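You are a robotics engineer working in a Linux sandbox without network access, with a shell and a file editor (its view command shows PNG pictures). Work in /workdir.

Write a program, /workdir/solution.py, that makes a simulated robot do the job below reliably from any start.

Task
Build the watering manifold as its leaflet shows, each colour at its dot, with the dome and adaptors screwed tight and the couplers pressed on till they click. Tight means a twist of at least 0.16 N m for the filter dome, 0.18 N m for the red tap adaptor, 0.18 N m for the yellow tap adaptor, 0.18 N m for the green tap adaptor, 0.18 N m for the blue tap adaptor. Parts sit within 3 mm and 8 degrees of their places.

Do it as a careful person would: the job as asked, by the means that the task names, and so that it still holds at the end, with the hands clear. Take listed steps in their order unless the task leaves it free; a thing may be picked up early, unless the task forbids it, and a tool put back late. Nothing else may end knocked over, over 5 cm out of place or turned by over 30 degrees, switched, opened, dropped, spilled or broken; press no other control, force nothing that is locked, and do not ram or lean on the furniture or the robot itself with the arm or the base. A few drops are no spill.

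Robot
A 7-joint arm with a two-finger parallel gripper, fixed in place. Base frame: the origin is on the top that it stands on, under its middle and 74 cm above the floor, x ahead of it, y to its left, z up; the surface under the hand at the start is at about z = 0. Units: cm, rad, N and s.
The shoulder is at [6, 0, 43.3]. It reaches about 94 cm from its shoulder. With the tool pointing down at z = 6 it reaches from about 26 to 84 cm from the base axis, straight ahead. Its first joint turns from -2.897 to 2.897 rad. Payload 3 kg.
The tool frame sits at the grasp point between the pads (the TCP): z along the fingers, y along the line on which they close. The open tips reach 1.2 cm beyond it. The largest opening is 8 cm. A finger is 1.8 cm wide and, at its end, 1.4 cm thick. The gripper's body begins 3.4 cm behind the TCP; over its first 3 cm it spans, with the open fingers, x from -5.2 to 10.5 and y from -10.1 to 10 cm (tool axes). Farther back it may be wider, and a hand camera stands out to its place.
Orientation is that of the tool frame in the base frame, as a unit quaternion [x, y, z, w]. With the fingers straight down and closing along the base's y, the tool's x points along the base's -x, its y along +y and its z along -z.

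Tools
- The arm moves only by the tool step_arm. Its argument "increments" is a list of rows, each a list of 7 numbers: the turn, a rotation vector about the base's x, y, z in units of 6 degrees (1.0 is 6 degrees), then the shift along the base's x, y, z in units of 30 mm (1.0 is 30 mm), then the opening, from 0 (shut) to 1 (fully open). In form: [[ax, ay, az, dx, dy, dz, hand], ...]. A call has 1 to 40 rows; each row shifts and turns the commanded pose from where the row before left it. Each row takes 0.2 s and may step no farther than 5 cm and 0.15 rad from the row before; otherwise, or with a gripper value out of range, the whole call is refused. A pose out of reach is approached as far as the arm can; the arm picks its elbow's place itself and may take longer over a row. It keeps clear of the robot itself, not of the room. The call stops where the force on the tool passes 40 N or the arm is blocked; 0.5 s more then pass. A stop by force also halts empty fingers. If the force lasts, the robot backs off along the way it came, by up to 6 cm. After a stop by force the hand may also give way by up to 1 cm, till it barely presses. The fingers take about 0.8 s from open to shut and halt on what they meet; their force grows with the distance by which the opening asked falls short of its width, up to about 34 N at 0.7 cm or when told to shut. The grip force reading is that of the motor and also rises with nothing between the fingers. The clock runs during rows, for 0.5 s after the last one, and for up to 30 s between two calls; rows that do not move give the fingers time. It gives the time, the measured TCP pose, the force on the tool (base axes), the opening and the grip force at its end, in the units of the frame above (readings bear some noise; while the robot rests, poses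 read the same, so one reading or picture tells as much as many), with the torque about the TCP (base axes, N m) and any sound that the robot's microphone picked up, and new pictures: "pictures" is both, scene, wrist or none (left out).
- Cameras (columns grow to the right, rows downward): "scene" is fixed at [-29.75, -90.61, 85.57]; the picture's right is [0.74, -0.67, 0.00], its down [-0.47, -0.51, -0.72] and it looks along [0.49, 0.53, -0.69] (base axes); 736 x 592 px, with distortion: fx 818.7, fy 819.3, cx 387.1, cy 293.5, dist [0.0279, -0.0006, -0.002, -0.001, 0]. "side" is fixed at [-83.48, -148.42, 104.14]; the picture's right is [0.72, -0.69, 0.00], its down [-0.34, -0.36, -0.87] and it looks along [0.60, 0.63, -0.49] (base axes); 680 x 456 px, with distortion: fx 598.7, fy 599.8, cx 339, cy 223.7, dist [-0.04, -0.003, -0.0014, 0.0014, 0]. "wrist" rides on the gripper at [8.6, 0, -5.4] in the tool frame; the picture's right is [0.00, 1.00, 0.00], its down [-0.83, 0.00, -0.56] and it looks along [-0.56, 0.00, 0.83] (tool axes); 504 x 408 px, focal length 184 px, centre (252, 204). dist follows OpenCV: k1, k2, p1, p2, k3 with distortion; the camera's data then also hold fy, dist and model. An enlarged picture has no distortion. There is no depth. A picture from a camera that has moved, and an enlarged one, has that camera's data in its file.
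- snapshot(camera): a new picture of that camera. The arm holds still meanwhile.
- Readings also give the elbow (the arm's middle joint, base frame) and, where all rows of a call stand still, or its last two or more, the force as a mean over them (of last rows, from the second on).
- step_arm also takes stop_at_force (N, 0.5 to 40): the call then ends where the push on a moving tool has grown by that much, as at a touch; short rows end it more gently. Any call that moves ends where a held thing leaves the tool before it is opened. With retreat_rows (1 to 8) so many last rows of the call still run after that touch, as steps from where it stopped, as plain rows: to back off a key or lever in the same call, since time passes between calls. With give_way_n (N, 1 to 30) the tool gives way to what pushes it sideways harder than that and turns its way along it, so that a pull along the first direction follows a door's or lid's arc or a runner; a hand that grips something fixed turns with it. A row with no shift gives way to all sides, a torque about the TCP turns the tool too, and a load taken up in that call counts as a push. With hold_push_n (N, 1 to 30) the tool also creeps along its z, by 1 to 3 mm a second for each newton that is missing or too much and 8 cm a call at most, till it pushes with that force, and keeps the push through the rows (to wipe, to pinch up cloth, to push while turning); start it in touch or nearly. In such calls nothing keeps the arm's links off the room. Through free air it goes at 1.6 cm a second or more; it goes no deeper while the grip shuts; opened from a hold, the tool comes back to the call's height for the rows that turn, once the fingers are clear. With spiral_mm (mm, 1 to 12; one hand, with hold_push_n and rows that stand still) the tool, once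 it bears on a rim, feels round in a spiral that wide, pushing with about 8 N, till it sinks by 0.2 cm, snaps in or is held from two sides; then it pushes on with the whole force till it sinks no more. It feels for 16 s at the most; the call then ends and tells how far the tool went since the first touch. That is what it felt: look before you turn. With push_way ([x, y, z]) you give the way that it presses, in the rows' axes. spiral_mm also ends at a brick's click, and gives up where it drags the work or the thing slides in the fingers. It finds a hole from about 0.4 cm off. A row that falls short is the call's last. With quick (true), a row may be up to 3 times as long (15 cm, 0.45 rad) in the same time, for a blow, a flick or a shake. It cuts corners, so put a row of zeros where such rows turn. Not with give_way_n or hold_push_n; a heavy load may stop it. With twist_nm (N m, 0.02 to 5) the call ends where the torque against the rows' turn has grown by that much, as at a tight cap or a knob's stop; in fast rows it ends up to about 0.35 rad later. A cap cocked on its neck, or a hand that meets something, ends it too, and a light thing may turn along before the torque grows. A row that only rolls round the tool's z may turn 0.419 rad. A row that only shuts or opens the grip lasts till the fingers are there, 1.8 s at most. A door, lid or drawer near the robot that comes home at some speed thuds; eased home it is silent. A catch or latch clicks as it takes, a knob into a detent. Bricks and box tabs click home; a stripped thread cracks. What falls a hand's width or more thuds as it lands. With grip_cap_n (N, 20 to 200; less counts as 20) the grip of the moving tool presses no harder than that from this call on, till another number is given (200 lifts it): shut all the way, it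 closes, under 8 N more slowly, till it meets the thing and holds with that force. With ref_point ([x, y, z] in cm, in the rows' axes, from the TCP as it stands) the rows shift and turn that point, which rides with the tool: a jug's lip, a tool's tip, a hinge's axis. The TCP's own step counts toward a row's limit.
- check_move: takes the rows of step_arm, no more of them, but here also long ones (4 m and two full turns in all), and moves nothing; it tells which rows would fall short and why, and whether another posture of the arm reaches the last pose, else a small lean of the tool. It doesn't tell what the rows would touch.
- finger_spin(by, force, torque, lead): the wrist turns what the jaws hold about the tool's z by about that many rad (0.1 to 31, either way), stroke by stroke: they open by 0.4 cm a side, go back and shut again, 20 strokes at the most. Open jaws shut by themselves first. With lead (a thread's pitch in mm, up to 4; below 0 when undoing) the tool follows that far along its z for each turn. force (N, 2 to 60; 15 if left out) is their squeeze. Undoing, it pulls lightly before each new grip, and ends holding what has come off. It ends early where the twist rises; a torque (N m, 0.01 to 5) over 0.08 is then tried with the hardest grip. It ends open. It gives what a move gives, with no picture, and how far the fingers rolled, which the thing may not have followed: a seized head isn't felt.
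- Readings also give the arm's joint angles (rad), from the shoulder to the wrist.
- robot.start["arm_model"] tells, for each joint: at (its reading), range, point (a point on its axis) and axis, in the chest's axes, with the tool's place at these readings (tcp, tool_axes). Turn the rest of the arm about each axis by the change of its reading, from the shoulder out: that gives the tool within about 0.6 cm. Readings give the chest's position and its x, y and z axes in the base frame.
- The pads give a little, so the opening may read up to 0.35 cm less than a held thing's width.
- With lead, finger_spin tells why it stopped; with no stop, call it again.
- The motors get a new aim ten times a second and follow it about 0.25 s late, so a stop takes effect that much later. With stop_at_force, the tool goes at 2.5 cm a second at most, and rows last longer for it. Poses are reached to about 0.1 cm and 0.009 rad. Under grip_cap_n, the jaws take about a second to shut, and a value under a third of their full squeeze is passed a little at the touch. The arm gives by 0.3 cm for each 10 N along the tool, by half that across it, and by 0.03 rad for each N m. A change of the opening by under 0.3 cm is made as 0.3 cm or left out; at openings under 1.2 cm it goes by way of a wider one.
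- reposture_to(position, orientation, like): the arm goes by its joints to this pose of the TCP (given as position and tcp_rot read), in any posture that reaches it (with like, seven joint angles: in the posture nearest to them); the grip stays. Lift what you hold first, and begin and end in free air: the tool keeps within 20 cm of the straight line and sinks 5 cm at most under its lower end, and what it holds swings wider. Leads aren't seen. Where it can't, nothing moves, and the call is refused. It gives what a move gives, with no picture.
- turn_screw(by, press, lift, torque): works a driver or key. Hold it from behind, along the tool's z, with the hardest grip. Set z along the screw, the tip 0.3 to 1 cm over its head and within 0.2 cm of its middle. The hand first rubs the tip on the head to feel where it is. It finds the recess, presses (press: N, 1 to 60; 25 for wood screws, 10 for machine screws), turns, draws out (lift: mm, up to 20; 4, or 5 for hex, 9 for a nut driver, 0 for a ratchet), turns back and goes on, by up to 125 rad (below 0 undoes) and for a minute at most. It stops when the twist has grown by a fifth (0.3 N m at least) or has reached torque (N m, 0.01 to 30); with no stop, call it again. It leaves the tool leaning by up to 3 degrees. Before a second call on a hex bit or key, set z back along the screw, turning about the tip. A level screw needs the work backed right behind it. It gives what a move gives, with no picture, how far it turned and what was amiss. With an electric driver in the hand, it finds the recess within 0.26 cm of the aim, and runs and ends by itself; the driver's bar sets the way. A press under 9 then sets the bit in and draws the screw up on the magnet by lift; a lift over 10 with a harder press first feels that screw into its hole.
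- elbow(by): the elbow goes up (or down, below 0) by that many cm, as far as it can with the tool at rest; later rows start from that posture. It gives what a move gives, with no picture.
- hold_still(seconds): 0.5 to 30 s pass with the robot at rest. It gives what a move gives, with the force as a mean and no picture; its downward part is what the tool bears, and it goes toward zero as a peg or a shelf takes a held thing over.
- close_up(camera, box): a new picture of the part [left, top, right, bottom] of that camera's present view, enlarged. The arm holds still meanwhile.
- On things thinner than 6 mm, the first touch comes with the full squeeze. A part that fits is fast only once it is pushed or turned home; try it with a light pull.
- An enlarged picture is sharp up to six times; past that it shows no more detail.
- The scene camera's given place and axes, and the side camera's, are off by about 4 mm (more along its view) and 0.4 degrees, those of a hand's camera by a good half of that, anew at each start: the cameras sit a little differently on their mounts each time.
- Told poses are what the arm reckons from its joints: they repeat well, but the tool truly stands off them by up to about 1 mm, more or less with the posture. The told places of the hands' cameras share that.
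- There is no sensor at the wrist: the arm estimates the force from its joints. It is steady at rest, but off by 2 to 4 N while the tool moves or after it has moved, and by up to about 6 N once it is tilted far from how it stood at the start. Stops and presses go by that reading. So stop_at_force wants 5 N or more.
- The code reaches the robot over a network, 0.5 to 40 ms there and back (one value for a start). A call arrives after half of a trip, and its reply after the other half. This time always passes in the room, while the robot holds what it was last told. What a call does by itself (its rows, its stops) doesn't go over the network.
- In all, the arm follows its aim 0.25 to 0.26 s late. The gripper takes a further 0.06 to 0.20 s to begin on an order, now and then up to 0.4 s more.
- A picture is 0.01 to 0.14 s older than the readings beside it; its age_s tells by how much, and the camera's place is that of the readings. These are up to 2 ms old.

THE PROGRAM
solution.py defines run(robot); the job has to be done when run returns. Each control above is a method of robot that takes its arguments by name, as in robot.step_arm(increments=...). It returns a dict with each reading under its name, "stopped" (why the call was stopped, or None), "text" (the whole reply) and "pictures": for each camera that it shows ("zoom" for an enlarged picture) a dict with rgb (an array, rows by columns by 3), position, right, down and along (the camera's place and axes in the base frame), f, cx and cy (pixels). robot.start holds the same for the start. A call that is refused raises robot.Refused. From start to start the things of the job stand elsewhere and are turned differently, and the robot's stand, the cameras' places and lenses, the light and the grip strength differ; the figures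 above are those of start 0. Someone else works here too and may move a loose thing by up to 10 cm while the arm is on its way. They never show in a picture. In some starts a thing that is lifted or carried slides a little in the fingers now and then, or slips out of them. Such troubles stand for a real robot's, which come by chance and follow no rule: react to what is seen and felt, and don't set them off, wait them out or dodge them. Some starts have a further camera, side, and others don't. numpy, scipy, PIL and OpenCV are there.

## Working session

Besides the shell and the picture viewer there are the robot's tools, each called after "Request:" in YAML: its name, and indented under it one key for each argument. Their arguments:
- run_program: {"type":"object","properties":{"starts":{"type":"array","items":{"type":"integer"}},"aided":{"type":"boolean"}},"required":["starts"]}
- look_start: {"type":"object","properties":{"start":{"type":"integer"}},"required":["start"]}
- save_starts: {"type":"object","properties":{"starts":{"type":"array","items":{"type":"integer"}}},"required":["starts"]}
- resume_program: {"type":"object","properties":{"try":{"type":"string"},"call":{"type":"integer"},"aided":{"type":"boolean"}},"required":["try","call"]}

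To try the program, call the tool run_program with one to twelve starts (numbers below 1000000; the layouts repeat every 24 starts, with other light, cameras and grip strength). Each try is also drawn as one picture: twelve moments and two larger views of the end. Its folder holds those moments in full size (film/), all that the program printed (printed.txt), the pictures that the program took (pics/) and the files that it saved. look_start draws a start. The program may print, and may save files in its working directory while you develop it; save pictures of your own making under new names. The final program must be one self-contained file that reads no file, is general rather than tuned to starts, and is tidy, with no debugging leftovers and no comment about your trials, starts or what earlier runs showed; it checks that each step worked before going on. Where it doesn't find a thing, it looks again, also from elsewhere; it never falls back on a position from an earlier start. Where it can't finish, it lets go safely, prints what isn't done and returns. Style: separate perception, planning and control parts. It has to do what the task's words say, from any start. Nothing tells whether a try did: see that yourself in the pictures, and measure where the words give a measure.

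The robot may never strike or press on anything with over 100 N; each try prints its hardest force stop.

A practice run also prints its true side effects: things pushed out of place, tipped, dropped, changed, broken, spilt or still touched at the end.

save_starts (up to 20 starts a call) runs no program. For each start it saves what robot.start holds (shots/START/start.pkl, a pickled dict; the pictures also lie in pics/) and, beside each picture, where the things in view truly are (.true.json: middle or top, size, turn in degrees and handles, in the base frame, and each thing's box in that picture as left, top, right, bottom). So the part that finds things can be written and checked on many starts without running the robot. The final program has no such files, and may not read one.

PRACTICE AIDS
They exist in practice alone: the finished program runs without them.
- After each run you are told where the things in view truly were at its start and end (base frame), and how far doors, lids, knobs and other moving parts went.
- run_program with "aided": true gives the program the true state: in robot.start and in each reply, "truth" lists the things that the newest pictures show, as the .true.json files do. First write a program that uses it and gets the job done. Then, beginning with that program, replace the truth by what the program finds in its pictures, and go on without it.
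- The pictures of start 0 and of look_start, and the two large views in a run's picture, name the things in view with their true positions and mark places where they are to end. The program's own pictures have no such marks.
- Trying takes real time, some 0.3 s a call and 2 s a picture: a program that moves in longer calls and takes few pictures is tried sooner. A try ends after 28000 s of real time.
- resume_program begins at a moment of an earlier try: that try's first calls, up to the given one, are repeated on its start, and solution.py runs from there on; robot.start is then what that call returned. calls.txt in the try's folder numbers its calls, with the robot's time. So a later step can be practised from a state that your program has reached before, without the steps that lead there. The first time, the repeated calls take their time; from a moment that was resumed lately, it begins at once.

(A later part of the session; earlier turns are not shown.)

```bash
cd /workdir/dev; cat src/32_plans.py
```

```text
# ======================================================================================
# Planning: grasps
# ======================================================================================

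DOWN = np.diag([-1.0, 1.0, -1.0])
YAWS = np.radians(np.arange(0, 360, 15))
PAD_CENTRE = 0.32       # beyond the TCP
LIFT = 6.5              # of the hand over the pose in which it grasps or lets go
UPRIGHT = 0.12          # a part that is tilted less stands upright
STROKE = np.pi / 2      # of the hand as it screws


@dataclass
class Grasps:
    """Tool poses that take hold of a part, with what each costs and the opening that they need."""
    tools: np.ndarray
    costs: np.ndarray
    opening: float
    tilt: float = None      # of the part's axis when it is set down; None if it is set down as it lay


def open_for(shape):
    return 2 * shape.radius + 2.0


def release_for(shape):
    return 2 * shape.radius + 0.9


def cramped(room, enough=2.0):
    return 3 * np.square(1 - np.minimum(room, enough) / enough)


def height_cost(tools, opening):
    """What it costs to have the hand so near the bench; infinite where it would touch."""
    lowest = (tools[..., 2, :3] @ np.vstack(hand_pieces(opening)).T).min(axis=-1) + tools[..., 2, 3]
    return np.where((lowest > 0.14) & (tools[..., 2, 2] < -0.5), cramped(lowest, 0.6), np.inf)


def grasp_cost(part, tools, opening):
    """What it costs to have the open hand so near the part and the bench, and so far from plumb."""
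    costs = height_cost(tools, opening) + 2 * (1 + tools[..., 2, 2]) + 6 * tools[..., 2, 1] ** 2
    room = hand_clearance(tools[np.isfinite(costs)], opening, part.solids())
    costs[np.isfinite(costs)] += np.where(room > 0.25, cramped(room, 0.8), np.inf)
    return costs


def best_of_rows(tools, costs):
    best = np.arange(len(tools)), costs.argmin(axis=1)
    return tools[best], costs[best]


def top_grasps(part):
    tools = pose(spin(Z, YAWS) @ DOWN, carry(part.pose, (0, 0, part.shape.hold)))
    return Grasps(tools, np.zeros(len(tools)), open_for(part.shape))


def pads_on_barrel(part, turns):
    """Tool poses (turns, places, 4, 4) with the pads on a part's barrel, and a cost for being off its middle."""
    bottom, top = part.shape.barrel
    rim = min(0.7, (top - bottom) / 2)
    heights = np.linspace(bottom + rim, top - rim, int((top - bottom) / 0.6) + 1)
    heights, rises = np.array(list(product(np.r_[heights, top - rim + np.array([0.25, 0.5])], (0, 0.2, 0.4, 0.55)))).T
    pads = heights[:, None] * part.axis + rises[:, None] * Z
    off = np.linalg.norm(pads - np.clip(pads @ part.axis, bottom + rim, top - rim)[:, None] * part.axis, axis=-1)
    pads = part.pose[:3, 3] + pads[off < 0.62]
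    return pose(turns[:, None], pads - PAD_CENTRE * turns[:, None, :, 2]), 3 * off[off < 0.62] ** 2


def setting_down(part, tools, tilt):
    """For each grasp, the tool's pose that sets the part down over the origin with its axis at a tilt."""
    if tilt is None:
        return shifted(tools, -part.middle * (1, 1, 0) - carry(part.pose, part.shape.hull)[:, 2].min() * Z)
    held = inverse(tools) @ part.pose
    pitch = np.arctan2(held[..., 0, 2], -held[..., 2, 2])
    turns = DOWN @ spin(Y, pitch - np.where(pitch < 0, -tilt, tilt))
    middle = turns @ carry(held, [part.shape.middle])[..., 0, :, None]
    return pose(turns, carry(part.shape.resting((0, 0), tilt, 0), part.shape.middle) - middle[..., 0])


def side_grasps(part):
    """Grasps square across the barrel, for each tilt at which they can set the part down, the most upright first."""
    turns = part.pose[:3, :3] @ np.array([spin(Z, roll) @ DOWN @ spin(Y, pitch) for roll, pitch in product(
        np.radians(np.arange(0, 360, 10)), np.radians(np.arange(-180, 180, 9)))])
    tools, costs = pads_on_barrel(part, turns[(turns[:, 2, 2] < -0.5) & (np.abs(turns[:, 2, 1]) < 0.4)])
    opening = open_for(part.shape)
    costs = costs + grasp_cost(part, tools, opening)
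    for tilt in np.radians(part.shape.rests):
        puts = setting_down(part, tools, tilt)
        grasps = Grasps(*best_of_rows(tools, costs + height_cost(puts, opening) + 2 * (1 + puts[..., 2, 2])), opening, tilt)
        if tilt < part.tilt + 0.8 and np.isfinite(grasps.costs).any():
            yield grasps


def skew_grasps(part):
    """Grasps askew or off centre, the mildest first. They may turn the part, and only serve to get it out of a corner."""
    yaws, pitches, rolls = np.radians(list(product(range(0, 360, 10), range(-54, 55, 18), (-11, 0, 11)))).T
    turns = spin(Z, yaws) @ DOWN @ spin(Y, pitches) @ spin(X, rolls)
    skews = np.arcsin(np.abs(turns[:, :, 1] @ part.axis))
    narrow = open_for(part.shape)
    for least, most, opening in ((0, 0.4, narrow), (0, 0.4, narrow + 2), (0.4, 0.8, narrow + 1), (0.8, 2.0, narrow + 3)):
        chosen, opening = (skews >= least) & (skews < most), min(opening, FULL_OPENING)
        if not chosen.any():
            continue
        tools, costs = pads_on_barrel(part, turns[chosen])
        tools, costs = best_of_rows(tools, costs + 0.3 * np.linalg.norm(tools[..., :3, 3] - part.middle, axis=-1)
                                    + height_cost(tools, opening))
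        asides = np.array([-1, 0, 1]) * (opening - narrow) / 2
        tools = tools[:, None] @ pose(position=asides[:, None] * Y)
        costs = (costs + 3 * skews[chosen])[:, None] + 0.5 * np.abs(asides) + grasp_cost(part, tools, opening)
        yield Grasps(tools.reshape(-1, 4, 4), costs.ravel(), opening)


def next_grasps(part):
    """A few unlike tool poses that would bring a part on."""
    if part.tilt < UPRIGHT:
        return top_grasps(part).tools[::8]
    grasps = next(side_grasps(part), None) or next(skew_grasps(part))
    sides = [np.where((grasps.tools[:, 2, 0] > 0) == camera_up, grasps.costs, np.inf) for camera_up in (True, False)]
    return grasps.tools[[side.argmin() for side in sides]]


# ======================================================================================
# Planning: looks, moves of parts, and the way onto a seat
# ======================================================================================

@dataclass
class Visit:
    """A pose of the tool down among the things, with the pose and posture above from which it is reached."""
    tool: np.ndarray
    hover: np.ndarray
    joints: np.ndarray
    cost: float


@dataclass
class Move:
    """How a part is picked up, and where it is set down; nowhere if it goes on to its seat."""
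    part: Part
    opening: float
    pick: Visit
    place: Visit = None


class Planner:
    """Chooses what the hand does, from what is known of the world."""

    ROOM = 0.35

    def __init__(self, kinematics, eyes, world):
        self.kinematics, self.eyes, self.world = kinematics, eyes, world
        self.whim = 0.0     # how much say chance has, so that what has failed is not tried over and over
        self.chance = np.random.default_rng(0)

    def whims(self, count):
        return self.whim * self.chance.random(count)

    def way(self, start, goal, opening, load=None):
        """Postures from start to goal, above whatever may lie on the bench unseen."""
        layer = replace(BENCH_TOP, margin=6.0 if load is None else 3.0)
        way = self.kinematics.way(start, goal, self.world.solids(), layer, opening, load)
        if way is None:
            raise Trouble('there is no free way for the arm')
        return way

    def reachable(self, strokes, costs, solids, near, pull=0.15, roll=0.0):
        """Visits for those strokes of tool poses, from hover to goal, that the arm can make; the best first."""
        order, visits = np.argsort(costs)[:np.isfinite(costs).sum()], []
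        for start in range(0, len(order), 60):
            batch = order[start:start + 60]
            if visits and visits[0].cost < costs[batch[0]] + 0.5:
                break
            joints, strains = self.kinematics.solve(strokes[batch], solids, near, pull, roll)
            visits += [Visit(stroke[-1], stroke[0], postures_along[0], cost) for stroke, postures_along, cost
                       in zip(strokes[batch], joints, costs[batch] + strains) if np.isfinite(cost)]
            visits.sort(key=lambda visit: visit.cost)
        return visits

    def look(self, target, distance, joints, side=None, outline=ring(3.0, 0, 8)):
        """A posture from which the hand camera sees a place, if asked from about a compass side; or None."""
        leans, bearings, distances, yaws = np.array(list(product(
            np.radians((0, -20, 20, -40, 40)), np.radians((5, 20, 35)), (distance, distance + 7), YAWS[::2]))).T
        turns = spin(Z, yaws) @ DOWN @ spin(Y, leans)
        sights = distances[:, None] * (spin(Y, -bearings) @ Z) + self.eyes.mount[:3, 3]
        tools = pose(turns, target - (turns @ sights[..., None])[..., 0])
        eyes = (tools @ self.eyes.mount)[:, :3, 3]
        costs = (2 * leans) ** 2 + (4 * (angle_between(eyes - target, Z) - 0.4)) ** 2 + 0.1 * (distances - distance)
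        if side is not None:
            costs += 2 * wrapped(yaws + np.pi - side) ** 2
        solids = self.world.solids()
        blockers = [solid for solid in [self.world.leaflet()] + self.world.pipework() + BODY
                    if solid.distance(target + outline).min() > 0]
        costs += 12 * hidden(eyes[:, None], target + outline, blockers).mean(axis=1)
        room = hand_clearance(tools, FULL_OPENING, solids + BODY + [replace(BENCH_TOP, margin=6.0)])
        visits = self.reachable(tools[:, None], np.where((room > 3) & (costs < 14), costs, np.inf), solids, joints, 0.4)
        return visits[0].joints if visits else None

    def descents(self, grasps, part, near, picking):
        """Visits to those tool poses that the open hand can come down to, straight down or along its fingers."""
        solids = self.world.solids(without=part)
        keep = np.flatnonzero(np.isfinite(grasps.costs))
        keep = keep[hand_clearance(grasps.tools[keep], grasps.opening, solids + BODY) > self.ROOM]
        tools, costs = grasps.tools[keep], grasps.costs[keep] + self.whims(len(keep))
        backs = tools[:, :3, 2] / tools[:, 2:3, 2]
        slanted = np.linalg.norm(backs, axis=1) > 1.04
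        lifts = LIFT * np.vstack([np.tile(Z, (len(tools), 1)), backs[slanted]])
        tools, costs = np.concatenate([tools, tools[slanted]]), np.r_[costs, costs[slanted] + 1.0]
        ways = shifted(tools[:, None], np.linspace(1, 0, 5)[:, None] * lifts[:, None])
        room = hand_clearance(ways, grasps.opening, solids + BODY).min(axis=1)
        costs = np.where(room > self.ROOM, costs + cramped(room), np.inf)
        if picking:
            costs += self.lifting_cost(part, ways, grasps.opening, solids + BODY)
        return self.reachable(ways[:, [0, -1]], costs, solids, near, pull=0.15 if picking else 0.4)

    def lifting_cost(self, part, ways, opening, solids):
        """Infinite where the hand would strike the part or the part something else; high where it is out of sight."""
        hull = carry(part.pose, part.shape.hull)
        lifts = ways[:, :, None, :3, 3] - ways[:, -1:, None, :3, 3]
        room = clearance((hull + lifts).reshape(-1, *hull.shape), solids).reshape(ways.shape[:2])
        free = ((room.min(axis=1) > np.minimum(room[:, -1] - 0.1, 0.5))
                & (hand_clearance(ways[:, :-1], opening, part.solids()).min(axis=1) > 0.25))
        eyes = (ways[:, 0] @ self.eyes.mount)[:, None, :3, 3]
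        return np.where(free, 5 * hidden(eyes, hull, solids).mean(axis=1), np.inf)

    def move_for(self, part, joints):
        """The move that brings a part nearest to its seat: onto it, upright, or to a better place; or None."""
        if part.tilt < UPRIGHT:
            grasps = top_grasps(part)
            picks = self.descents(grasps, part, joints, picking=True)
            if picks:
                return Move(part, grasps.opening, picks[0])
        return self.move_aside(part, joints)

    def move_aside(self, part, joints, away_from=None):
        """The move that sets a part down at a free place, as nearly upright as one grasp can; or None."""
        for grasps in chain(side_grasps(part), skew_grasps(part)):
            for pick in self.descents(grasps, part, joints, picking=True)[:2]:
                place = self.place_for(part, grasps, pick, away_from)
                if place:
                    return Move(part, grasps.opening, pick, place)
        return None

    def free_places(self, part, joints, away_from):
        """Places on the bench with room for a part, and their costs; the best first."""
        world = self.world
        spots = level_grid(world.bench, (-44, -42), (44.1, -3), 2.5, 0.0).reshape(-1, 3)
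        room = np.min([solid.distance(spots + z * Z) for solid in world.solids(without=part) + BODY for z in (1, 7)],
                      axis=0) - part.shape.length / 2
        reach = np.linalg.norm((spots - SHOULDER)[:, :2], axis=1)
        costs = (cramped(room, 6.0) + np.square(np.maximum(np.abs(reach - 46) - 8, 0) / 6) + self.whims(len(spots))
                 + 0.04 * np.linalg.norm(spots - tool_pose(joints)[:3, 3], axis=1)
                 + 0.02 * np.linalg.norm(spots - world.manifold[:3, 3], axis=1))
        usable = (room > 1.5) & (away_from is None or np.linalg.norm(spots - away_from, axis=1) > 18)
        order = np.argsort(np.where(usable, costs, np.inf))[:usable.sum()]
        return spots[order], costs[order]

    def place_for(self, part, grasps, pick, away_from=None):
        """A visit that sets a part down where its next grasp is easy, or None."""
        put = setting_down(part, pick.tool, grasps.tilt)
        onward = next_grasps(replace(part, pose=put @ inverse(pick.tool) @ part.pose))
        spots, costs = self.free_places(part, pick.joints, away_from)
        for batch in (slice(0, 24, 3), slice(24, 96, 8), slice(96, None, 16)):
            frames = pose(spin(Z, YAWS), spots[batch, None]).reshape(-1, 4, 4)
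            prospects = np.minimum(self.prospects(frames[:, None] @ onward, part), 12 if batch.stop is None else np.inf)
            places = Grasps(frames @ put, np.repeat(costs[batch], len(YAWS)) + prospects, grasps.opening)
            visits = self.descents(places, part, pick.joints, picking=False)
            if visits:
                return visits[0]
        return None

    def prospects(self, tools, part):
        """For each row of tool poses, the cost of the easiest."""
        flat, solids = tools.reshape(-1, 4, 4), self.world.solids(without=part)
        room = hand_clearance(flat, open_for(part.shape), solids + BODY)
        costs = np.where(room > 1.2, cramped(room, 3.0), np.inf)
        costs[room > 1.2] += 1.5 * self.kinematics.solve(flat[room > 1.2, None], solids)[1]
        return costs.reshape(tools.shape[:2]).min(axis=1)

    def seat_visit(self, seat, joints):
        """The way down onto a seat, with room for a whole stroke if it is screwed, from a hover that shows the dots.

        The hover is turned against the pose on the seat by as much as that takes."""
        world, solids = self.world, self.world.solids(without=seat)
        tools = top_grasps(world.on_seat(seat)).tools
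        hovers = shifted(tools, (max(world.tallest(), seat.mouth) + 2.0 - seat.home) * Z)
        stroke = STROKE if seat.fastening == 'screw' else 0.0
        room = hand_clearance(tools[:, None] @ pose(spin(Z, np.linspace(0, stroke, 13))), release_for(seat.shape),
                              solids + BODY).min(axis=1)
        dots = np.array([len(self.dots_in_view(hover, seat.shape)) for hover in hovers])
        turns = wrapped(YAWS[:, None] - YAWS)
        views = np.where((dots >= 2) & (turns > -0.01) & (turns < stroke + 0.01), 0.7 * (4 - dots) + 0.2 * turns, np.inf)
        costs = np.where(room > 0.15, cramped(room, 1.2) + views.min(axis=1), np.inf) + self.whims(len(tools))
        visits = self.reachable(np.stack([hovers, tools], axis=1), costs, solids, joints, roll=stroke + 0.3)
        if not visits:
            raise Trouble('the hand cannot get at the seat')
        best = np.abs(tools - visits[0].tool).sum(axis=(1, 2)).argmin()
        posture = visits[0].joints + np.eye(7)[6] * turns[best, views[best].argmin()]
        return replace(visits[0], hover=tool_pose(posture), joints=posture)

    def dots_in_view(self, tool, shape):
        """The numbers of the dots that the hand camera sees whole while the hand holds a part from above."""
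        view = self.eyes.expected(tool)
        held = Part(shape, None, tool @ pose(DOWN, (0, 0, shape.hold)))
        rims = carry(self.world.manifold, DOTS[:, None] + ring(DOT_RADIUS + 0.3, 0.05, 8))
        blockers = held.solids(0.2) + hand_solids(tool, 2 * shape.radius) + self.world.pipework()
        return np.flatnonzero((view.shows(rims, 4) & ~hidden(view.eye, rims, blockers)).all(axis=1))
```

```bash
cd /workdir/dev; cat src/55_scout.py src/23_stock.py src/24_eyes.py
```

```text
# ======================================================================================
# The job
# ======================================================================================

SURE = 0.38         # the least match at which a fit is believed
SURVEY = ((-28, -8), (-28, -30), (0, -30), (28, -30), (28, -8))


def first_sight(robot, eyes, hand, kinematics):
    """A rough world, from the start's pictures or else from a look all round."""
    views = [View.of(picture) for picture in robot.start['pictures'].values()]
    for roll in (None, *np.linspace(kinematics.low[6] + 0.3, kinematics.high[6] - 0.3, 5)):
        if roll is not None:
            hand.follow([np.r_[hand.joints[:6], roll]])
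            hand.rest()
            views = eyes.fixed() + [eyes.wide()]
        manifold = find_manifold(views)
        if manifold is not None:
            return World(manifold, find_bench(views, manifold))
    raise Trouble('the manifold is nowhere to be seen')


class Scout:
    """Takes the camera round and keeps the world up to date."""

    def __init__(self, eyes, hand, planner):
        self.eyes, self.hand, self.planner, self.world = eyes, hand, planner, planner.world
        self.grey = None

    def go_look(self, target, distance, **options):
        """Bring the camera over a place; whether that could be done."""
        joints = self.planner.look(target, distance, self.hand.joints, **options)
        if joints is not None:
            self.hand.travel(self.planner, joints)
        return joints is not None

    def learn_manifold(self):
        """Read the dots from several sides: that gives the seats and the error in the camera's told pose."""
        world = self.world
        for distance in (22, 27, 32):
            wides, closes = zip(*self.views_of_dots(distance))
            sightings, colours = [], np.zeros((len(DOTS), len(COLOURS)))
            for view in closes:
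                for number, colour, pixel in find_dots(view, world.manifold, 0.8):
                    sightings.append((view, number, pixel))
                    colours[number, COLOURS.index(colour)] += 1
            if len(sightings) < 9 or len(set(colours.argmax(axis=1))) < len(DOTS) or not colours.any(axis=1).all():
                continue
            manifold, error, misfit = fit_manifold(world.manifold, sightings, with_mount=True)
            if misfit < 0.1:
                world.manifold, self.eyes.error = manifold, error
                wides = [replace(view, camera=view.camera @ error) for view in wides]
                world.bench = find_bench(wides, manifold)
                world.seats = seats_in_order([COLOURS[best] for best in colours.argmax(axis=1)])
                beside = carry(manifold, [(x, y, 0) for x in range(-20, 21) for y in (-9, -7.5, 7.5, 9)])
                self.grey = usual_grey(np.array([view.colours(beside) for view in wides]))
                return
        raise Trouble('the dots on the manifold cannot be read')

    def views_of_dots(self, distance):
        """A wide and an enlarged view of the dots from each side, keeping track of the manifold."""
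        world, views = self.world, []
        for side in (-1.57, -2.9, -0.25, 1.57):
            middle = carry(world.manifold, DOTS.mean(axis=0))
            if not self.go_look(middle, distance, side=yaw_of(world.manifold) + side, outline=ring(1, 0.3, 4)):
                continue
            wide = self.eyes.wide()
            seen = find_manifold([wide])
            if seen is not None:
                frames = [world.manifold] + [seen @ flat_pose(count * OUTLET_SPACING, 0, 0) for count in (0, -1, 1)]
                world.manifold = max(frames, key=lambda frame: len(find_dots(wide, frame, 0.5)))
            views.append((wide, self.eyes.close(self.hand.tool, carry(world.manifold, DOTS.mean(axis=0)), 12.5)))
        if not views:
            raise Trouble('the manifold is out of reach')
        return views

    def check_manifold(self, shape):
        """Fit the manifold to the dots under the hand; returns how far it has moved, infinity if that is unsure."""
        def way_to(frame):
            return np.linalg.norm(carry(frame, DOTS) - carry(before, DOTS), axis=1).max()

        world, view = self.world, self.eyes.wide()
        before, colours = world.manifold, [seat.colour for seat in world.seats[-len(DOTS):]]
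        for attempt in range(2):
            numbers = self.planner.dots_in_view(self.hand.tool, shape)
            sightings = [(view, number, pixel) for number, colour, pixel in find_dots(view, world.manifold, 0.5)
                         if number in numbers and colour == colours[number]]
            if len(sightings) >= 2:
                manifold, _, misfit = fit_manifold(world.manifold, sightings)
                if misfit < 0.1:
                    world.manifold = manifold
                    return way_to(manifold)
            seen = find_manifold([view] + (self.eyes.fixed() if attempt else []), colours)
            world.manifold = before if seen is None else seen
        if way_to(world.manifold) < 2.5:
            world.manifold = before
        return np.inf

    def examine(self, place, shapes, colour):
        """Look closely at a place, and note the part that is there, if any."""
        world, hand = self.world, self.hand
        others = [part for part in world.loose if np.linalg.norm((part.middle - place)[:2]) > 2.2]
        solids = replace(world, loose=others).solids() + BODY + hand_solids(hand.tool, hand.width)
        part = identify(self.eyes.close(hand.tool, place, 6.5), place, shapes, colour, solids, world.level_at(place))
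        if part.match < SURE:
            return None
        world.loose = [other for other in world.loose if np.linalg.norm(other.middle - part.middle) > 1.5 and (
            part.shape is INSERT or other.shape is not part.shape or other.colour != part.colour)] + [part]
        return part

    def recheck(self, part):
        """A known part as it is seen now; it is forgotten if it is gone."""
        self.world.loose = [other for other in self.world.loose if other is not part]
        return self.examine(part.middle, (part.shape,), part.colour)

    def take_stock(self, near=None):
        """Note the parts in view that are not known yet, and look again at the known ones near a place."""
        world = self.world
        overview = Overview(self.eyes.wide(), world)
        block, whole = overview.block() or (None, False)
        if block and (whole or not world.block):
            world.block = block
        for part in list(world.loose) if near is not None else ():
            if np.linalg.norm((part.middle - near)[:2]) < 13 and overview.sees(carry(part.pose, part.shape.hull)).all():
                self.recheck(part)
        for spot in overview.spots():
            shapes = [shape for shape in spot.shapes if any(
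                seat.shape is shape and seat.colour == spot.colour and not seat.filled for seat in world.seats)]
            if shapes and not any(overview.explains(part, spot) for part in world.loose):
                self.examine(spot.place, shapes, spot.colour)

    def survey(self):
        for x, y in SURVEY:
            if self.go_look(carry(self.world.bench, (x, y, 0)), 36):
                self.take_stock()

    def look_round(self, place, side=None):
        if self.go_look(np.array([*place[:2], 1.5]), 30, side=side):
            self.take_stock(near=place)

    def find(self, seat, near):
        """The parts that fit a seat. If none is known, the bench is searched outwards from a place."""
        world = self.world
        places = level_grid(world.bench, (-42, -48), (43, 9), 14, 0.0).reshape(-1, 3)
        places = places[np.min([solid.distance(places + 8 * Z) for solid in STAND + [world.leaflet()]], axis=0) > 2]
        places = [near] * 3 + sorted(places, key=lambda place: np.linalg.norm(place - near))
        for count, place in enumerate(places):
            if world.parts_for(seat):
                break
            self.look_round(place, side=2.2 * count)
        return world.parts_for(seat)

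    def in_hand(self):
        """The held part, in the tool's frame, as it is seen to sit between the pads."""
        hand, held = self.hand, self.hand.held
        view = self.eyes.close(hand.tool, carry(hand.tool, held.middle), held.shape.length / 2 + 1.8)
        seen = fit_in_hand(view, hand.tool, held, hand.width, self.grey)
        turned, slide = angle_between(seen.axis, held.axis), seen.middle[2] - held.middle[2]
        if seen.match < 0.35 or (turned < 0.07 and abs(slide) < 0.2):
            return held
        return seen if turned >= 0.07 else replace(held, pose=shifted(held.pose, slide * Z))

    def height_over_seat(self, seat):
        """How far above its home the part on a seat is seen to be."""
        hand, part = self.hand, self.world.on_seat(seat)
        view = self.eyes.close(hand.tool, part.middle, part.shape.length / 2 + 2.5)
        seen = fit_on_seat(view, part, self.world.solids(without=seat) + hand_solids(hand.tool, hand.width), self.grey)
        if seen.match < 0.25:
            seat.filled = False
            raise Trouble('the part is not on its seat')
        return seen.middle[2] - part.middle[2]


# ======================================================================================
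# Perception: taking stock of the bench, and the cameras
# ======================================================================================

@dataclass
class Spot:
    """Something seen on the bench, with the shapes and the colour that it may have."""
    place: np.ndarray
    shapes: tuple
    colour: str = None


class Overview:
    """A wide view of the hand camera, laid flat on the bench."""

    STEP = 0.2
    LEVEL = 1.6
    BORDER = 2.5

    def __init__(self, view, world):
        self.view, self.world = view, world
        middle = carry(inverse(world.bench), view.eye)[:2]
        span = min(1.5 * view.eye[2], 50)
        low = np.maximum(middle - span, np.array([-BENCH_HALF_WIDTH, BENCH_FRONT]) + self.BORDER)
        high = np.minimum(middle + span, np.array([BENCH_HALF_WIDTH, BENCH_BACK]) - self.BORDER)
        self.grid = level_grid(world.bench, low, high, self.STEP, self.LEVEL)
        self.clear = self.sees(self.grid)
        rgb = np.where(self.clear[..., None], view.colours(self.grid), np.nan)
        self.tints = Tints(rgb, self.background(rgb))

    def sees(self, points):
        """Whether points are in the picture, sharp enough, and not behind anything that is known to be there."""
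        world, offset = self.world, points - self.view.eye
        distance = np.linalg.norm(offset, axis=-1)
        seen = self.view.shows(points, 5) & (distance < 54) & (-offset[..., 2] > 0.6 * distance)
        print_on_plate = [post(world.manifold, DOT_RADIUS, 0, self.LEVEL, *dot[:2]) for dot in DOTS]
        print_on_plate.append(box(world.manifold, (-16.7, -4.7, 0), (-10.3, -3.3, self.LEVEL)))
        masks = [replace(solid, margin=solid.margin + 0.4)
                 for solid in world.pipework() + print_on_plate + [world.leaflet()] + BODY]
        masks.append(box(world.bench, (-LEAFLET_WIDTH / 2 - 1, -1, 0), (LEAFLET_WIDTH / 2 + 1, BENCH_BACK, 2)))
        seen[seen] = ~hidden(self.view.eye, points[seen], masks)
        return seen

    def background(self, rgb):
        """The bench's own grey at each place, which changes slowly with the light."""
        coarse = rgb[::4, ::4].copy()
        coarse[self.world.plate().distance(self.grid[::4, ::4]) < 1.5] = np.nan
        coarse = np.where(np.isnan(coarse), usual_grey(coarse), coarse)
        smooth = cv2.blur(cv2.medianBlur(coarse.astype(np.uint8), 25).astype(np.float32), (7, 7))
        return cv2.resize(smooth, rgb.shape[1::-1]) + 1

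    @cached_property
    def wood(self):
        tints = self.tints
        mask = (tints.near_hue(HUES['wood'], 9) > 0.5) & (tints.saturation > 0.12) & (tints.saturation < 0.55)
        return max(blobs(mask, 20 / self.STEP ** 2), key=np.sum, default=None)

    def block(self):
        """A box round the wooden block and whether all of it is in view, or None."""
        if self.wood is None:
            return None
        middle, size, degrees = cv2.minAreaRect(self.grid[self.wood][:, :2].astype(np.float32))
        half = np.array(size) / 2
        whole = self.clear[cv2.dilate(self.wood.astype(np.uint8), np.ones((5, 5))) > 0].all()
        return box(flat_pose(*middle, np.radians(degrees)), (*-half, 0), (*half, BLOCK_HEIGHT)), whole

    def spots(self):
        """The places where something stands out from the bench, the surest kinds first."""
        tints = self.tints
        off_wood = True if self.wood is None else cv2.dilate(self.wood.astype(np.uint8), np.ones((7, 7))) == 0
        kinds = [(tints.vivid(colour) > 0.6, 1.0, (ADAPTOR, COUPLER), colour) for colour in COLOURS]
        kinds += [((tints.whiteness > 0.66) & (tints.saturation < 0.17), 0.8, (INSERT, SCREEN, DOME), None),
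                  ((tints.near_hue(HUES['orange'], 9) > 0.5) & (tints.saturation > 0.17) & off_wood, 0.4, (SCREEN,), None)]
        return [Spot(self.grid[blob].mean(axis=0), shapes, colour) for mask, least, shapes, colour in kinds
                for blob in blobs(mask & self.clear, least / self.STEP ** 2)
                if blob.sum() < 70 / self.STEP ** 2 and (INSERT not in shapes or self.stands_out(blob))]

    def stands_out(self, blob):
        """Whether a blob is lighter than the bench on nearly all sides."""
        near, far = (cv2.dilate(blob.astype(np.uint8), np.ones((size, size))) > 0 for size in (5, 11))
        inside, around = self.tints.whiteness[blob], self.tints.whiteness[far & ~near & self.clear]
        return len(around) > 0.5 * np.sum(far & ~near) and inside.mean() > np.percentile(around, 75) + 0.45

    def explains(self, part, spot):
        beyond = spot.place + 2 * unit(spot.place - self.view.eye)
        return spot.colour in (None, part.colour) and hidden(self.view.eye, beyond, part.solids(0.5))


class Eyes:
    """Takes the pictures, and makes up for the error in the hand camera's told pose."""

    FINGER_ROW = 0.61

    def __init__(self, robot, tool):
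        self.robot = robot
        self.lens = View.of(robot.start['pictures']['wrist'])
        self.lens.clear_rows = self.FINGER_ROW * self.lens.size[1]
        self.mount = inverse(tool) @ self.lens.camera
        self.error = pose()
        self.latest = self.lens

    def expected(self, tool):
        """The hand camera's view from a pose of the tool, without a fresh picture."""
        return replace(self.lens, camera=tool @ self.mount @ self.error)

    def fixed(self):
        return [View.of(self.robot.snapshot(camera=name)['pictures'][name])
                for name in self.robot.start['pictures'] if name != 'wrist']

    def wide(self):
        view = View.of(self.robot.snapshot(camera='wrist')['pictures']['wrist'])
        self.latest = replace(view, camera=view.camera @ self.error, clear_rows=self.lens.clear_rows)
        return self.latest

    def close(self, tool, target, radius):
        """An enlarged picture of what lies within a radius of the target."""
        lens = self.expected(tool)
        pixels = lens.project(carry(axis_pose(target, target - lens.eye), ring(radius, 0, 12)))
        low, high = np.nanmin(pixels, axis=0), np.nanmax(pixels, axis=0)
        half = np.clip(np.max((high - low) / lens.size), 1 / 6, 1) * lens.size / 2
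        middle = np.clip((low + high) / 2, half, lens.size - half)
        reply = self.robot.close_up(camera='wrist', box=np.r_[middle - half, middle + half].tolist())
        view = View.of(reply['pictures']['zoom'])
        view.camera = view.camera @ self.error
        return view.exposed_like(self.latest if np.allclose(self.latest.camera, view.camera, atol=0.01) else self.wide())
```

```bash
cd /workdir/dev; cat src/20_view.py
```

```text
# ======================================================================================
# Perception: pictures and paints
# ======================================================================================

HUES = {'red': 2, 'orange': 20, 'wood': 29, 'brass': 42, 'yellow': 47, 'green': 128, 'blue': -140}
HUE_SPREADS = {'red': 12, 'orange': 9, 'brass': 16, 'yellow': 12, 'green': 36, 'blue': 24}
OPPONENTS = np.array([[2 / 3, 0], [-1 / 3, 3 ** -0.5], [-1 / 3, -3 ** -0.5]], np.float32)


def ramp(value, start, end):
    return np.clip((value - start) / (end - start), 0, 1)


def lookup(image, pixels):
    """Bilinear samples of an image; nan outside it."""
    flat = np.nan_to_num(pixels.reshape(-1, 2) - 0.5, nan=-9).astype(np.float32)
    count, width = len(flat), 1024
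    flat = np.vstack([flat, np.zeros((-count % width, 2), np.float32)]).reshape(-1, width, 2)
    values = cv2.remap(image, flat, None, cv2.INTER_LINEAR, borderMode=cv2.BORDER_CONSTANT, borderValue=(np.nan,) * 4)
    return values.reshape(-1, *image.shape[2:])[:count].reshape(pixels.shape[:-1] + image.shape[2:])


@dataclass
class View:
    """A picture with its camera, whose pose has x to the right, y down and z along the view."""
    rgb: np.ndarray
    camera: np.ndarray
    focal: np.ndarray
    centre: np.ndarray
    distortion: tuple = (0,) * 5
    clear_rows: float = np.inf      # farther down the hand itself is in the picture

    @classmethod
    def of(cls, picture):
        axes = Rotation.from_matrix(np.column_stack([picture[key] for key in ('right', 'down', 'along')]))
        return cls(np.asarray(picture['rgb'], np.float32), pose(axes.as_matrix(), picture['position']),
                   np.array([picture['f'], picture.get('fy', picture['f'])], float),
                   np.array([picture['cx'], picture['cy']], float), tuple(picture.get('dist', (0,) * 5)))

    @property
    def eye(self):
        return self.camera[:3, 3]

    @property
    def size(self):
        return np.array(self.rgb.shape[1::-1])

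    def project(self, points):
        local = (points - self.eye) @ self.camera[:3, :3]
        depth = np.where(local[..., 2] > 0.3 * np.linalg.norm(local, axis=-1), local[..., 2], np.nan)
        x, y = local[..., 0] / depth, local[..., 1] / depth
        if any(self.distortion):
            k1, k2, p1, p2, k3 = self.distortion
            r2 = np.minimum(x * x + y * y, 3.0)
            gain = 1 + r2 * (k1 + r2 * (k2 + r2 * k3))
            x, y = (x * gain + 2 * p1 * x * y + p2 * (r2 + 2 * x * x),
                    y * gain + 2 * p2 * x * y + p1 * (r2 + 2 * y * y))
        return np.stack([x, y], axis=-1) * self.focal + self.centre

    def rays(self, pixels):
        """Directions through pixels of a view without distortion."""
        slopes = (pixels - self.centre) / self.focal
        return np.concatenate([slopes, np.ones_like(slopes[..., :1])], axis=-1) @ self.camera[:3, :3].T

    @property
    def pixels(self):
        return np.stack(np.meshgrid(*[np.arange(count) + 0.5 for count in self.size]), axis=-1)

    def exposed_like(self, wide):
        """This enlarged view at the exposure of a wide one from the same place, which fills in its clipped lights."""
        other = np.nan_to_num(lookup(wide.rgb, wide.project(self.eye + self.rays(self.pixels))))
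        sound = (self.rgb < 235) & (other > 20)
        gain = np.median(self.rgb[sound] / other[sound]) if sound.any() else 1.0
        return replace(self, rgb=np.maximum(self.rgb / gain, ramp(self.rgb, 235, 250) * other).astype(np.float32))

    def on_level(self, pixels, level):
        rays = self.rays(pixels)
        return self.eye + rays * ((level - self.eye[2]) / np.minimum(rays[..., 2:], -1e-6))

    def shows(self, points, border=2):
        pixels = self.project(points)
        return ((pixels > border) & (pixels < np.minimum(self.size, (np.inf, self.clear_rows)) - border)).all(axis=-1)

    def colours(self, points):
        return np.where(self.shows(points, 1)[..., None], lookup(self.rgb, self.project(points)), np.nan)

    def patch(self, target, radius, scale):
        """The surroundings of a point, as a camera turned straight at it sees them at `scale` px a cm."""
        size = 2 * int(radius * scale)
        distance = np.linalg.norm(target - self.eye)
        patch = View(np.empty((size, size, 3)), axis_pose(self.eye, target - self.eye), np.full(2, scale * distance),
                     np.full(2, size / 2))
        coarser = self.focal[0] / ((target - self.eye) @ self.camera[:3, 2]) / scale
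        rgb = cv2.GaussianBlur(self.rgb, (0, 0), 0.5 * coarser) if coarser > 1 else self.rgb
        patch.rgb = lookup(rgb, self.project(self.eye + patch.rays(patch.pixels)))
        return patch


class Tints:
    """Lightness, saturation and hue of colours, measured against the grey of the bench."""

    def __init__(self, rgb, grey):
        relative = np.nan_to_num(rgb / grey, nan=1.0)
        self.light = relative.mean(axis=-1)
        headroom = 255 / np.max(grey, axis=-1) - 1
        self.whiteness = (self.light - 1) / np.clip(0.7 * headroom, 0.06, 0.3)
        chroma = relative @ OPPONENTS / np.maximum(self.light, 0.2)[..., None]
        self.saturation = np.linalg.norm(chroma, axis=-1)
        self.hue = np.degrees(np.arctan2(chroma[..., 1], chroma[..., 0]))

    def near_hue(self, hue, tolerance):
        return ramp(np.abs((self.hue - hue + 180) % 360 - 180), 1.5 * tolerance, 0.75 * tolerance)

    def vivid(self, paint, tolerance=None):
        return ramp(self.saturation, 0.16, 0.32) * self.near_hue(HUES[paint], tolerance or HUE_SPREADS[paint])


def usual_grey(rgb):
    """The median of the dull colours among these."""
    rgb = rgb.reshape(-1, 3)
    rgb = rgb[np.isfinite(rgb[:, 0])]
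    dull = np.ptp(rgb, axis=1) < 0.4 * rgb.max(axis=1)
    return np.median(rgb[dull], axis=0) + 1 if dull.sum() > 20 else np.full(3, 128.0)


def level_grid(frame, low, high, step, level):
    xs, ys = (np.arange(a, b, step) for a, b in zip(low, high))
    return carry(frame, np.stack([*np.meshgrid(xs, ys), np.full((len(ys), len(xs)), level)], axis=-1))


def blobs(mask, least):
    """The connected pieces of a mask that have at least so many pixels, as masks."""
    count, labels, stats, _ = cv2.connectedComponentsWithStats(mask.astype(np.uint8))
    return [labels == label for label in range(1, count) if stats[label, cv2.CC_STAT_AREA] >= least]


def hidden(eye, points, solids):
    """Which points lie behind or inside one of the solids, seen from the eye."""
    result = np.zeros(np.broadcast_shapes(np.shape(eye), points.shape)[:-1], bool)
    for solid in solids:
        result |= solid.cuts(eye, points)
    return result


# ======================================================================================
# Perception: manifold, leaflet and block
# ======================================================================================

def manifold_match(view, grey, frames, colours):
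    """How much a view looks like the manifold at each of these frames, from 0 to 1."""
    def tints(points):
        return Tints(view.colours(carry(frames, points)), grey)

    def share(points, evidence):
        return np.where(view.shows(carry(frames, points)), evidence, 0.4).mean(axis=-1)

    def dark(points):
        plate = tints(points)
        return ramp(plate.light / lit_bench, 0.8, 0.65) * (plate.saturation < 0.3)

    around = tints([(x, y, 0) for x in np.linspace(-20, 20, 7) for y in (-8, 8)]).light
    lit_bench = np.percentile(around, 75, axis=-1, keepdims=True)
    pipe = [(x, 0, 4.5) for x in np.arange(-10.0, 16.0)]
    plate = [(x, y, PLATE_TOP) for x in np.linspace(-16.5, 16.5, 16) for y in (-4.2, 4.2)]
    dots = np.max([tints(DOTS).vivid(colour, 18) * [known in (colour, None) for known in colours]
                   for colour in COLOURS], axis=0) * np.maximum(dark(DOTS - 2.2 * X), dark(DOTS + 2.2 * X))
    brass = ramp(share(pipe, tints(pipe).vivid('brass')), 0, 0.25)
    return share(DOTS, dots) ** 2 * brass * share(plate, dark(plate))


def find_manifold(views, colours=(None,) * len(DOTS)):
    """The manifold's rough frame, from a row of dots in any of the views, or None."""
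    step = 0.25
    grid = level_grid(pose(), (-70, -95), (95, 95), step, PLATE_TOP)
    best, best_match = None, 0.36
    for view in views:
        rgb = view.colours(grid)
        grey = usual_grey(rgb)
        tints = Tints(rgb, grey)
        spots = [grid[blob].mean(axis=0) for colour in COLOURS
                 for blob in blobs(tints.vivid(colour, 18) > 0.5, 1.0 / step ** 2) if blob.sum() < 9 / step ** 2]
        frames = []
        for a, b in product(spots, spots):
            gaps = np.linalg.norm(b - a) / OUTLET_SPACING
            if 1 <= round(gaps) <= 3 and abs(gaps / round(gaps) - 1) < 0.1:
                row = flat_pose(*(a + b)[:2] / 2, np.arctan2(b[1] - a[1], b[0] - a[0]))
                frames += [row @ flat_pose(-x - round(gaps) * OUTLET_SPACING / 2, -DOTS[0, 1], 0)
                           for x in OUTLET_X[:-round(gaps)]]
        if frames:
            matches = manifold_match(view, grey, np.array(frames), colours)
            if matches.max() > best_match:
                best, best_match = frames[matches.argmax()], matches.max()
    return best


def find_dots(view, manifold, reach):
    """The dots that a view shows whole, each within reach of its place: (number, colour, pixel)."""
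    step, found = 0.04, []
    for number, dot in enumerate(DOTS):
        span = DOT_RADIUS + reach + 0.3
        grid = level_grid(manifold, dot[:2] - span, dot[:2] + span, step, PLATE_TOP)
        rgb = view.colours(grid)
        tints = Tints(rgb, usual_grey(rgb) * 2)
        for colour in COLOURS:
            for blob in blobs(tints.vivid(colour, 18) > 0.5, 2.5 / step ** 2):
                disc = dot_disc(np.nan_to_num(rgb), grid, grid[blob].mean(axis=0), step)
                if disc is not None and view.shows(disc + ring(DOT_RADIUS + 0.2, 0, 8)).all():
                    found.append((number, colour, view.project(disc)))
    return found


def dot_disc(rgb, grid, guess, step):
    """The middle of the disc about a guess, cut out halfway between its colour and the plate's."""
    distance = np.linalg.norm(grid - guess, axis=-1)
    inner = np.median(rgb[distance < 0.6 * DOT_RADIUS], axis=0)
    outer = np.median(rgb[np.abs(distance - DOT_RADIUS - 0.3) < 0.08], axis=0)
    share = (rgb - outer) @ (inner - outer) / max(np.sum((inner - outer) ** 2), 1.0)
    points = grid[(share > 0.5) & (distance < DOT_RADIUS + 0.3)]
    if abs(np.sqrt(len(points) / np.pi) * step - DOT_RADIUS) > 0.13:
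        return None
    spread = np.sqrt(np.linalg.eigvalsh(np.cov(points[:, :2].T)))
    return points.mean(axis=0) if spread[1] < 1.1 * spread[0] and spread[1] < 0.58 * DOT_RADIUS else None


def fit_manifold(manifold, sightings, with_mount=False):
    """The manifold's frame that explains sightings of dots, given as (view, dot's number, pixel).

    With `with_mount` the error in the hand camera's told pose is found too. Returns the frame, that
    error and the largest misfit in cm."""
    def unpack(x):
        mount = pose(Rotation.from_rotvec(x[7:]).as_matrix(), x[4:7]) if with_mount else pose()
        return manifold @ pose(spin(Z, x[3]), x[:3]), mount

    def misfits(x):
        frame, mount = unpack(x)
        return np.array([(replace(view, camera=view.camera @ mount).project(carry(frame, DOTS[number])) - pixel)
                         * np.linalg.norm(carry(frame, DOTS[number]) - view.eye) / view.focal
                         for view, number, pixel in sightings])

    leeway = np.array([5, 5, 0.002, 0.2] + [0.3] * 3 + [0.006] * 3) if with_mount else np.array([5, 5, 0.1, 0.1])
    x = least_squares(lambda x: np.r_[misfits(x).ravel() / 0.015, x / leeway], 0 * leeway, x_scale=leeway).x
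    return *unpack(x), np.abs(misfits(x)).max()


def find_bench(views, manifold):
    """The bench's frame, from the leaflet's outline on the far side of the manifold."""
    if manifold[:3, 1] @ manifold[:3, 3] < 0:
        manifold = manifold @ flat_pose(0, 0, np.pi)
    half, along = LEAFLET_WIDTH / 2, np.linspace(0.06, 0.94, 9)
    outline = np.array([((2 * t - 1) * half, y, 0) for y in (0, LEAFLET_HEIGHT) for t in along]
                       + [(x, t * LEAFLET_HEIGHT, 0) for x in (-half, half) for t in along])
    inward = np.repeat([Y, -Y, X, -X], len(along), axis=0)
    bench = manifold @ flat_pose(0, 9, 0)
    for spans, steps, gap in (((12, 6, 0.2), (1, 0.75, 0.025), 0.8), ((1.2, 1.2, 0.03), (0.3, 0.3, 0.01), 0.5)):
        frames = np.array([bench @ flat_pose(*offset)
                           for offset in product(*(np.arange(-s, s + 1e-6, d) for s, d in zip(spans, steps)))])
        total = np.zeros(len(frames))
        for view in views:
            inside, outside = (view.colours(carry(leaflet_face(frames), outline + side * gap * inward))[..., 1]
                               for side in (0.8, -1.2))
            total += np.nansum(np.clip((inside - outside) / (inside + outside + 1), -0.15, 0.15), axis=1)
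        bench = frames[total.argmax()]
    return bench
```

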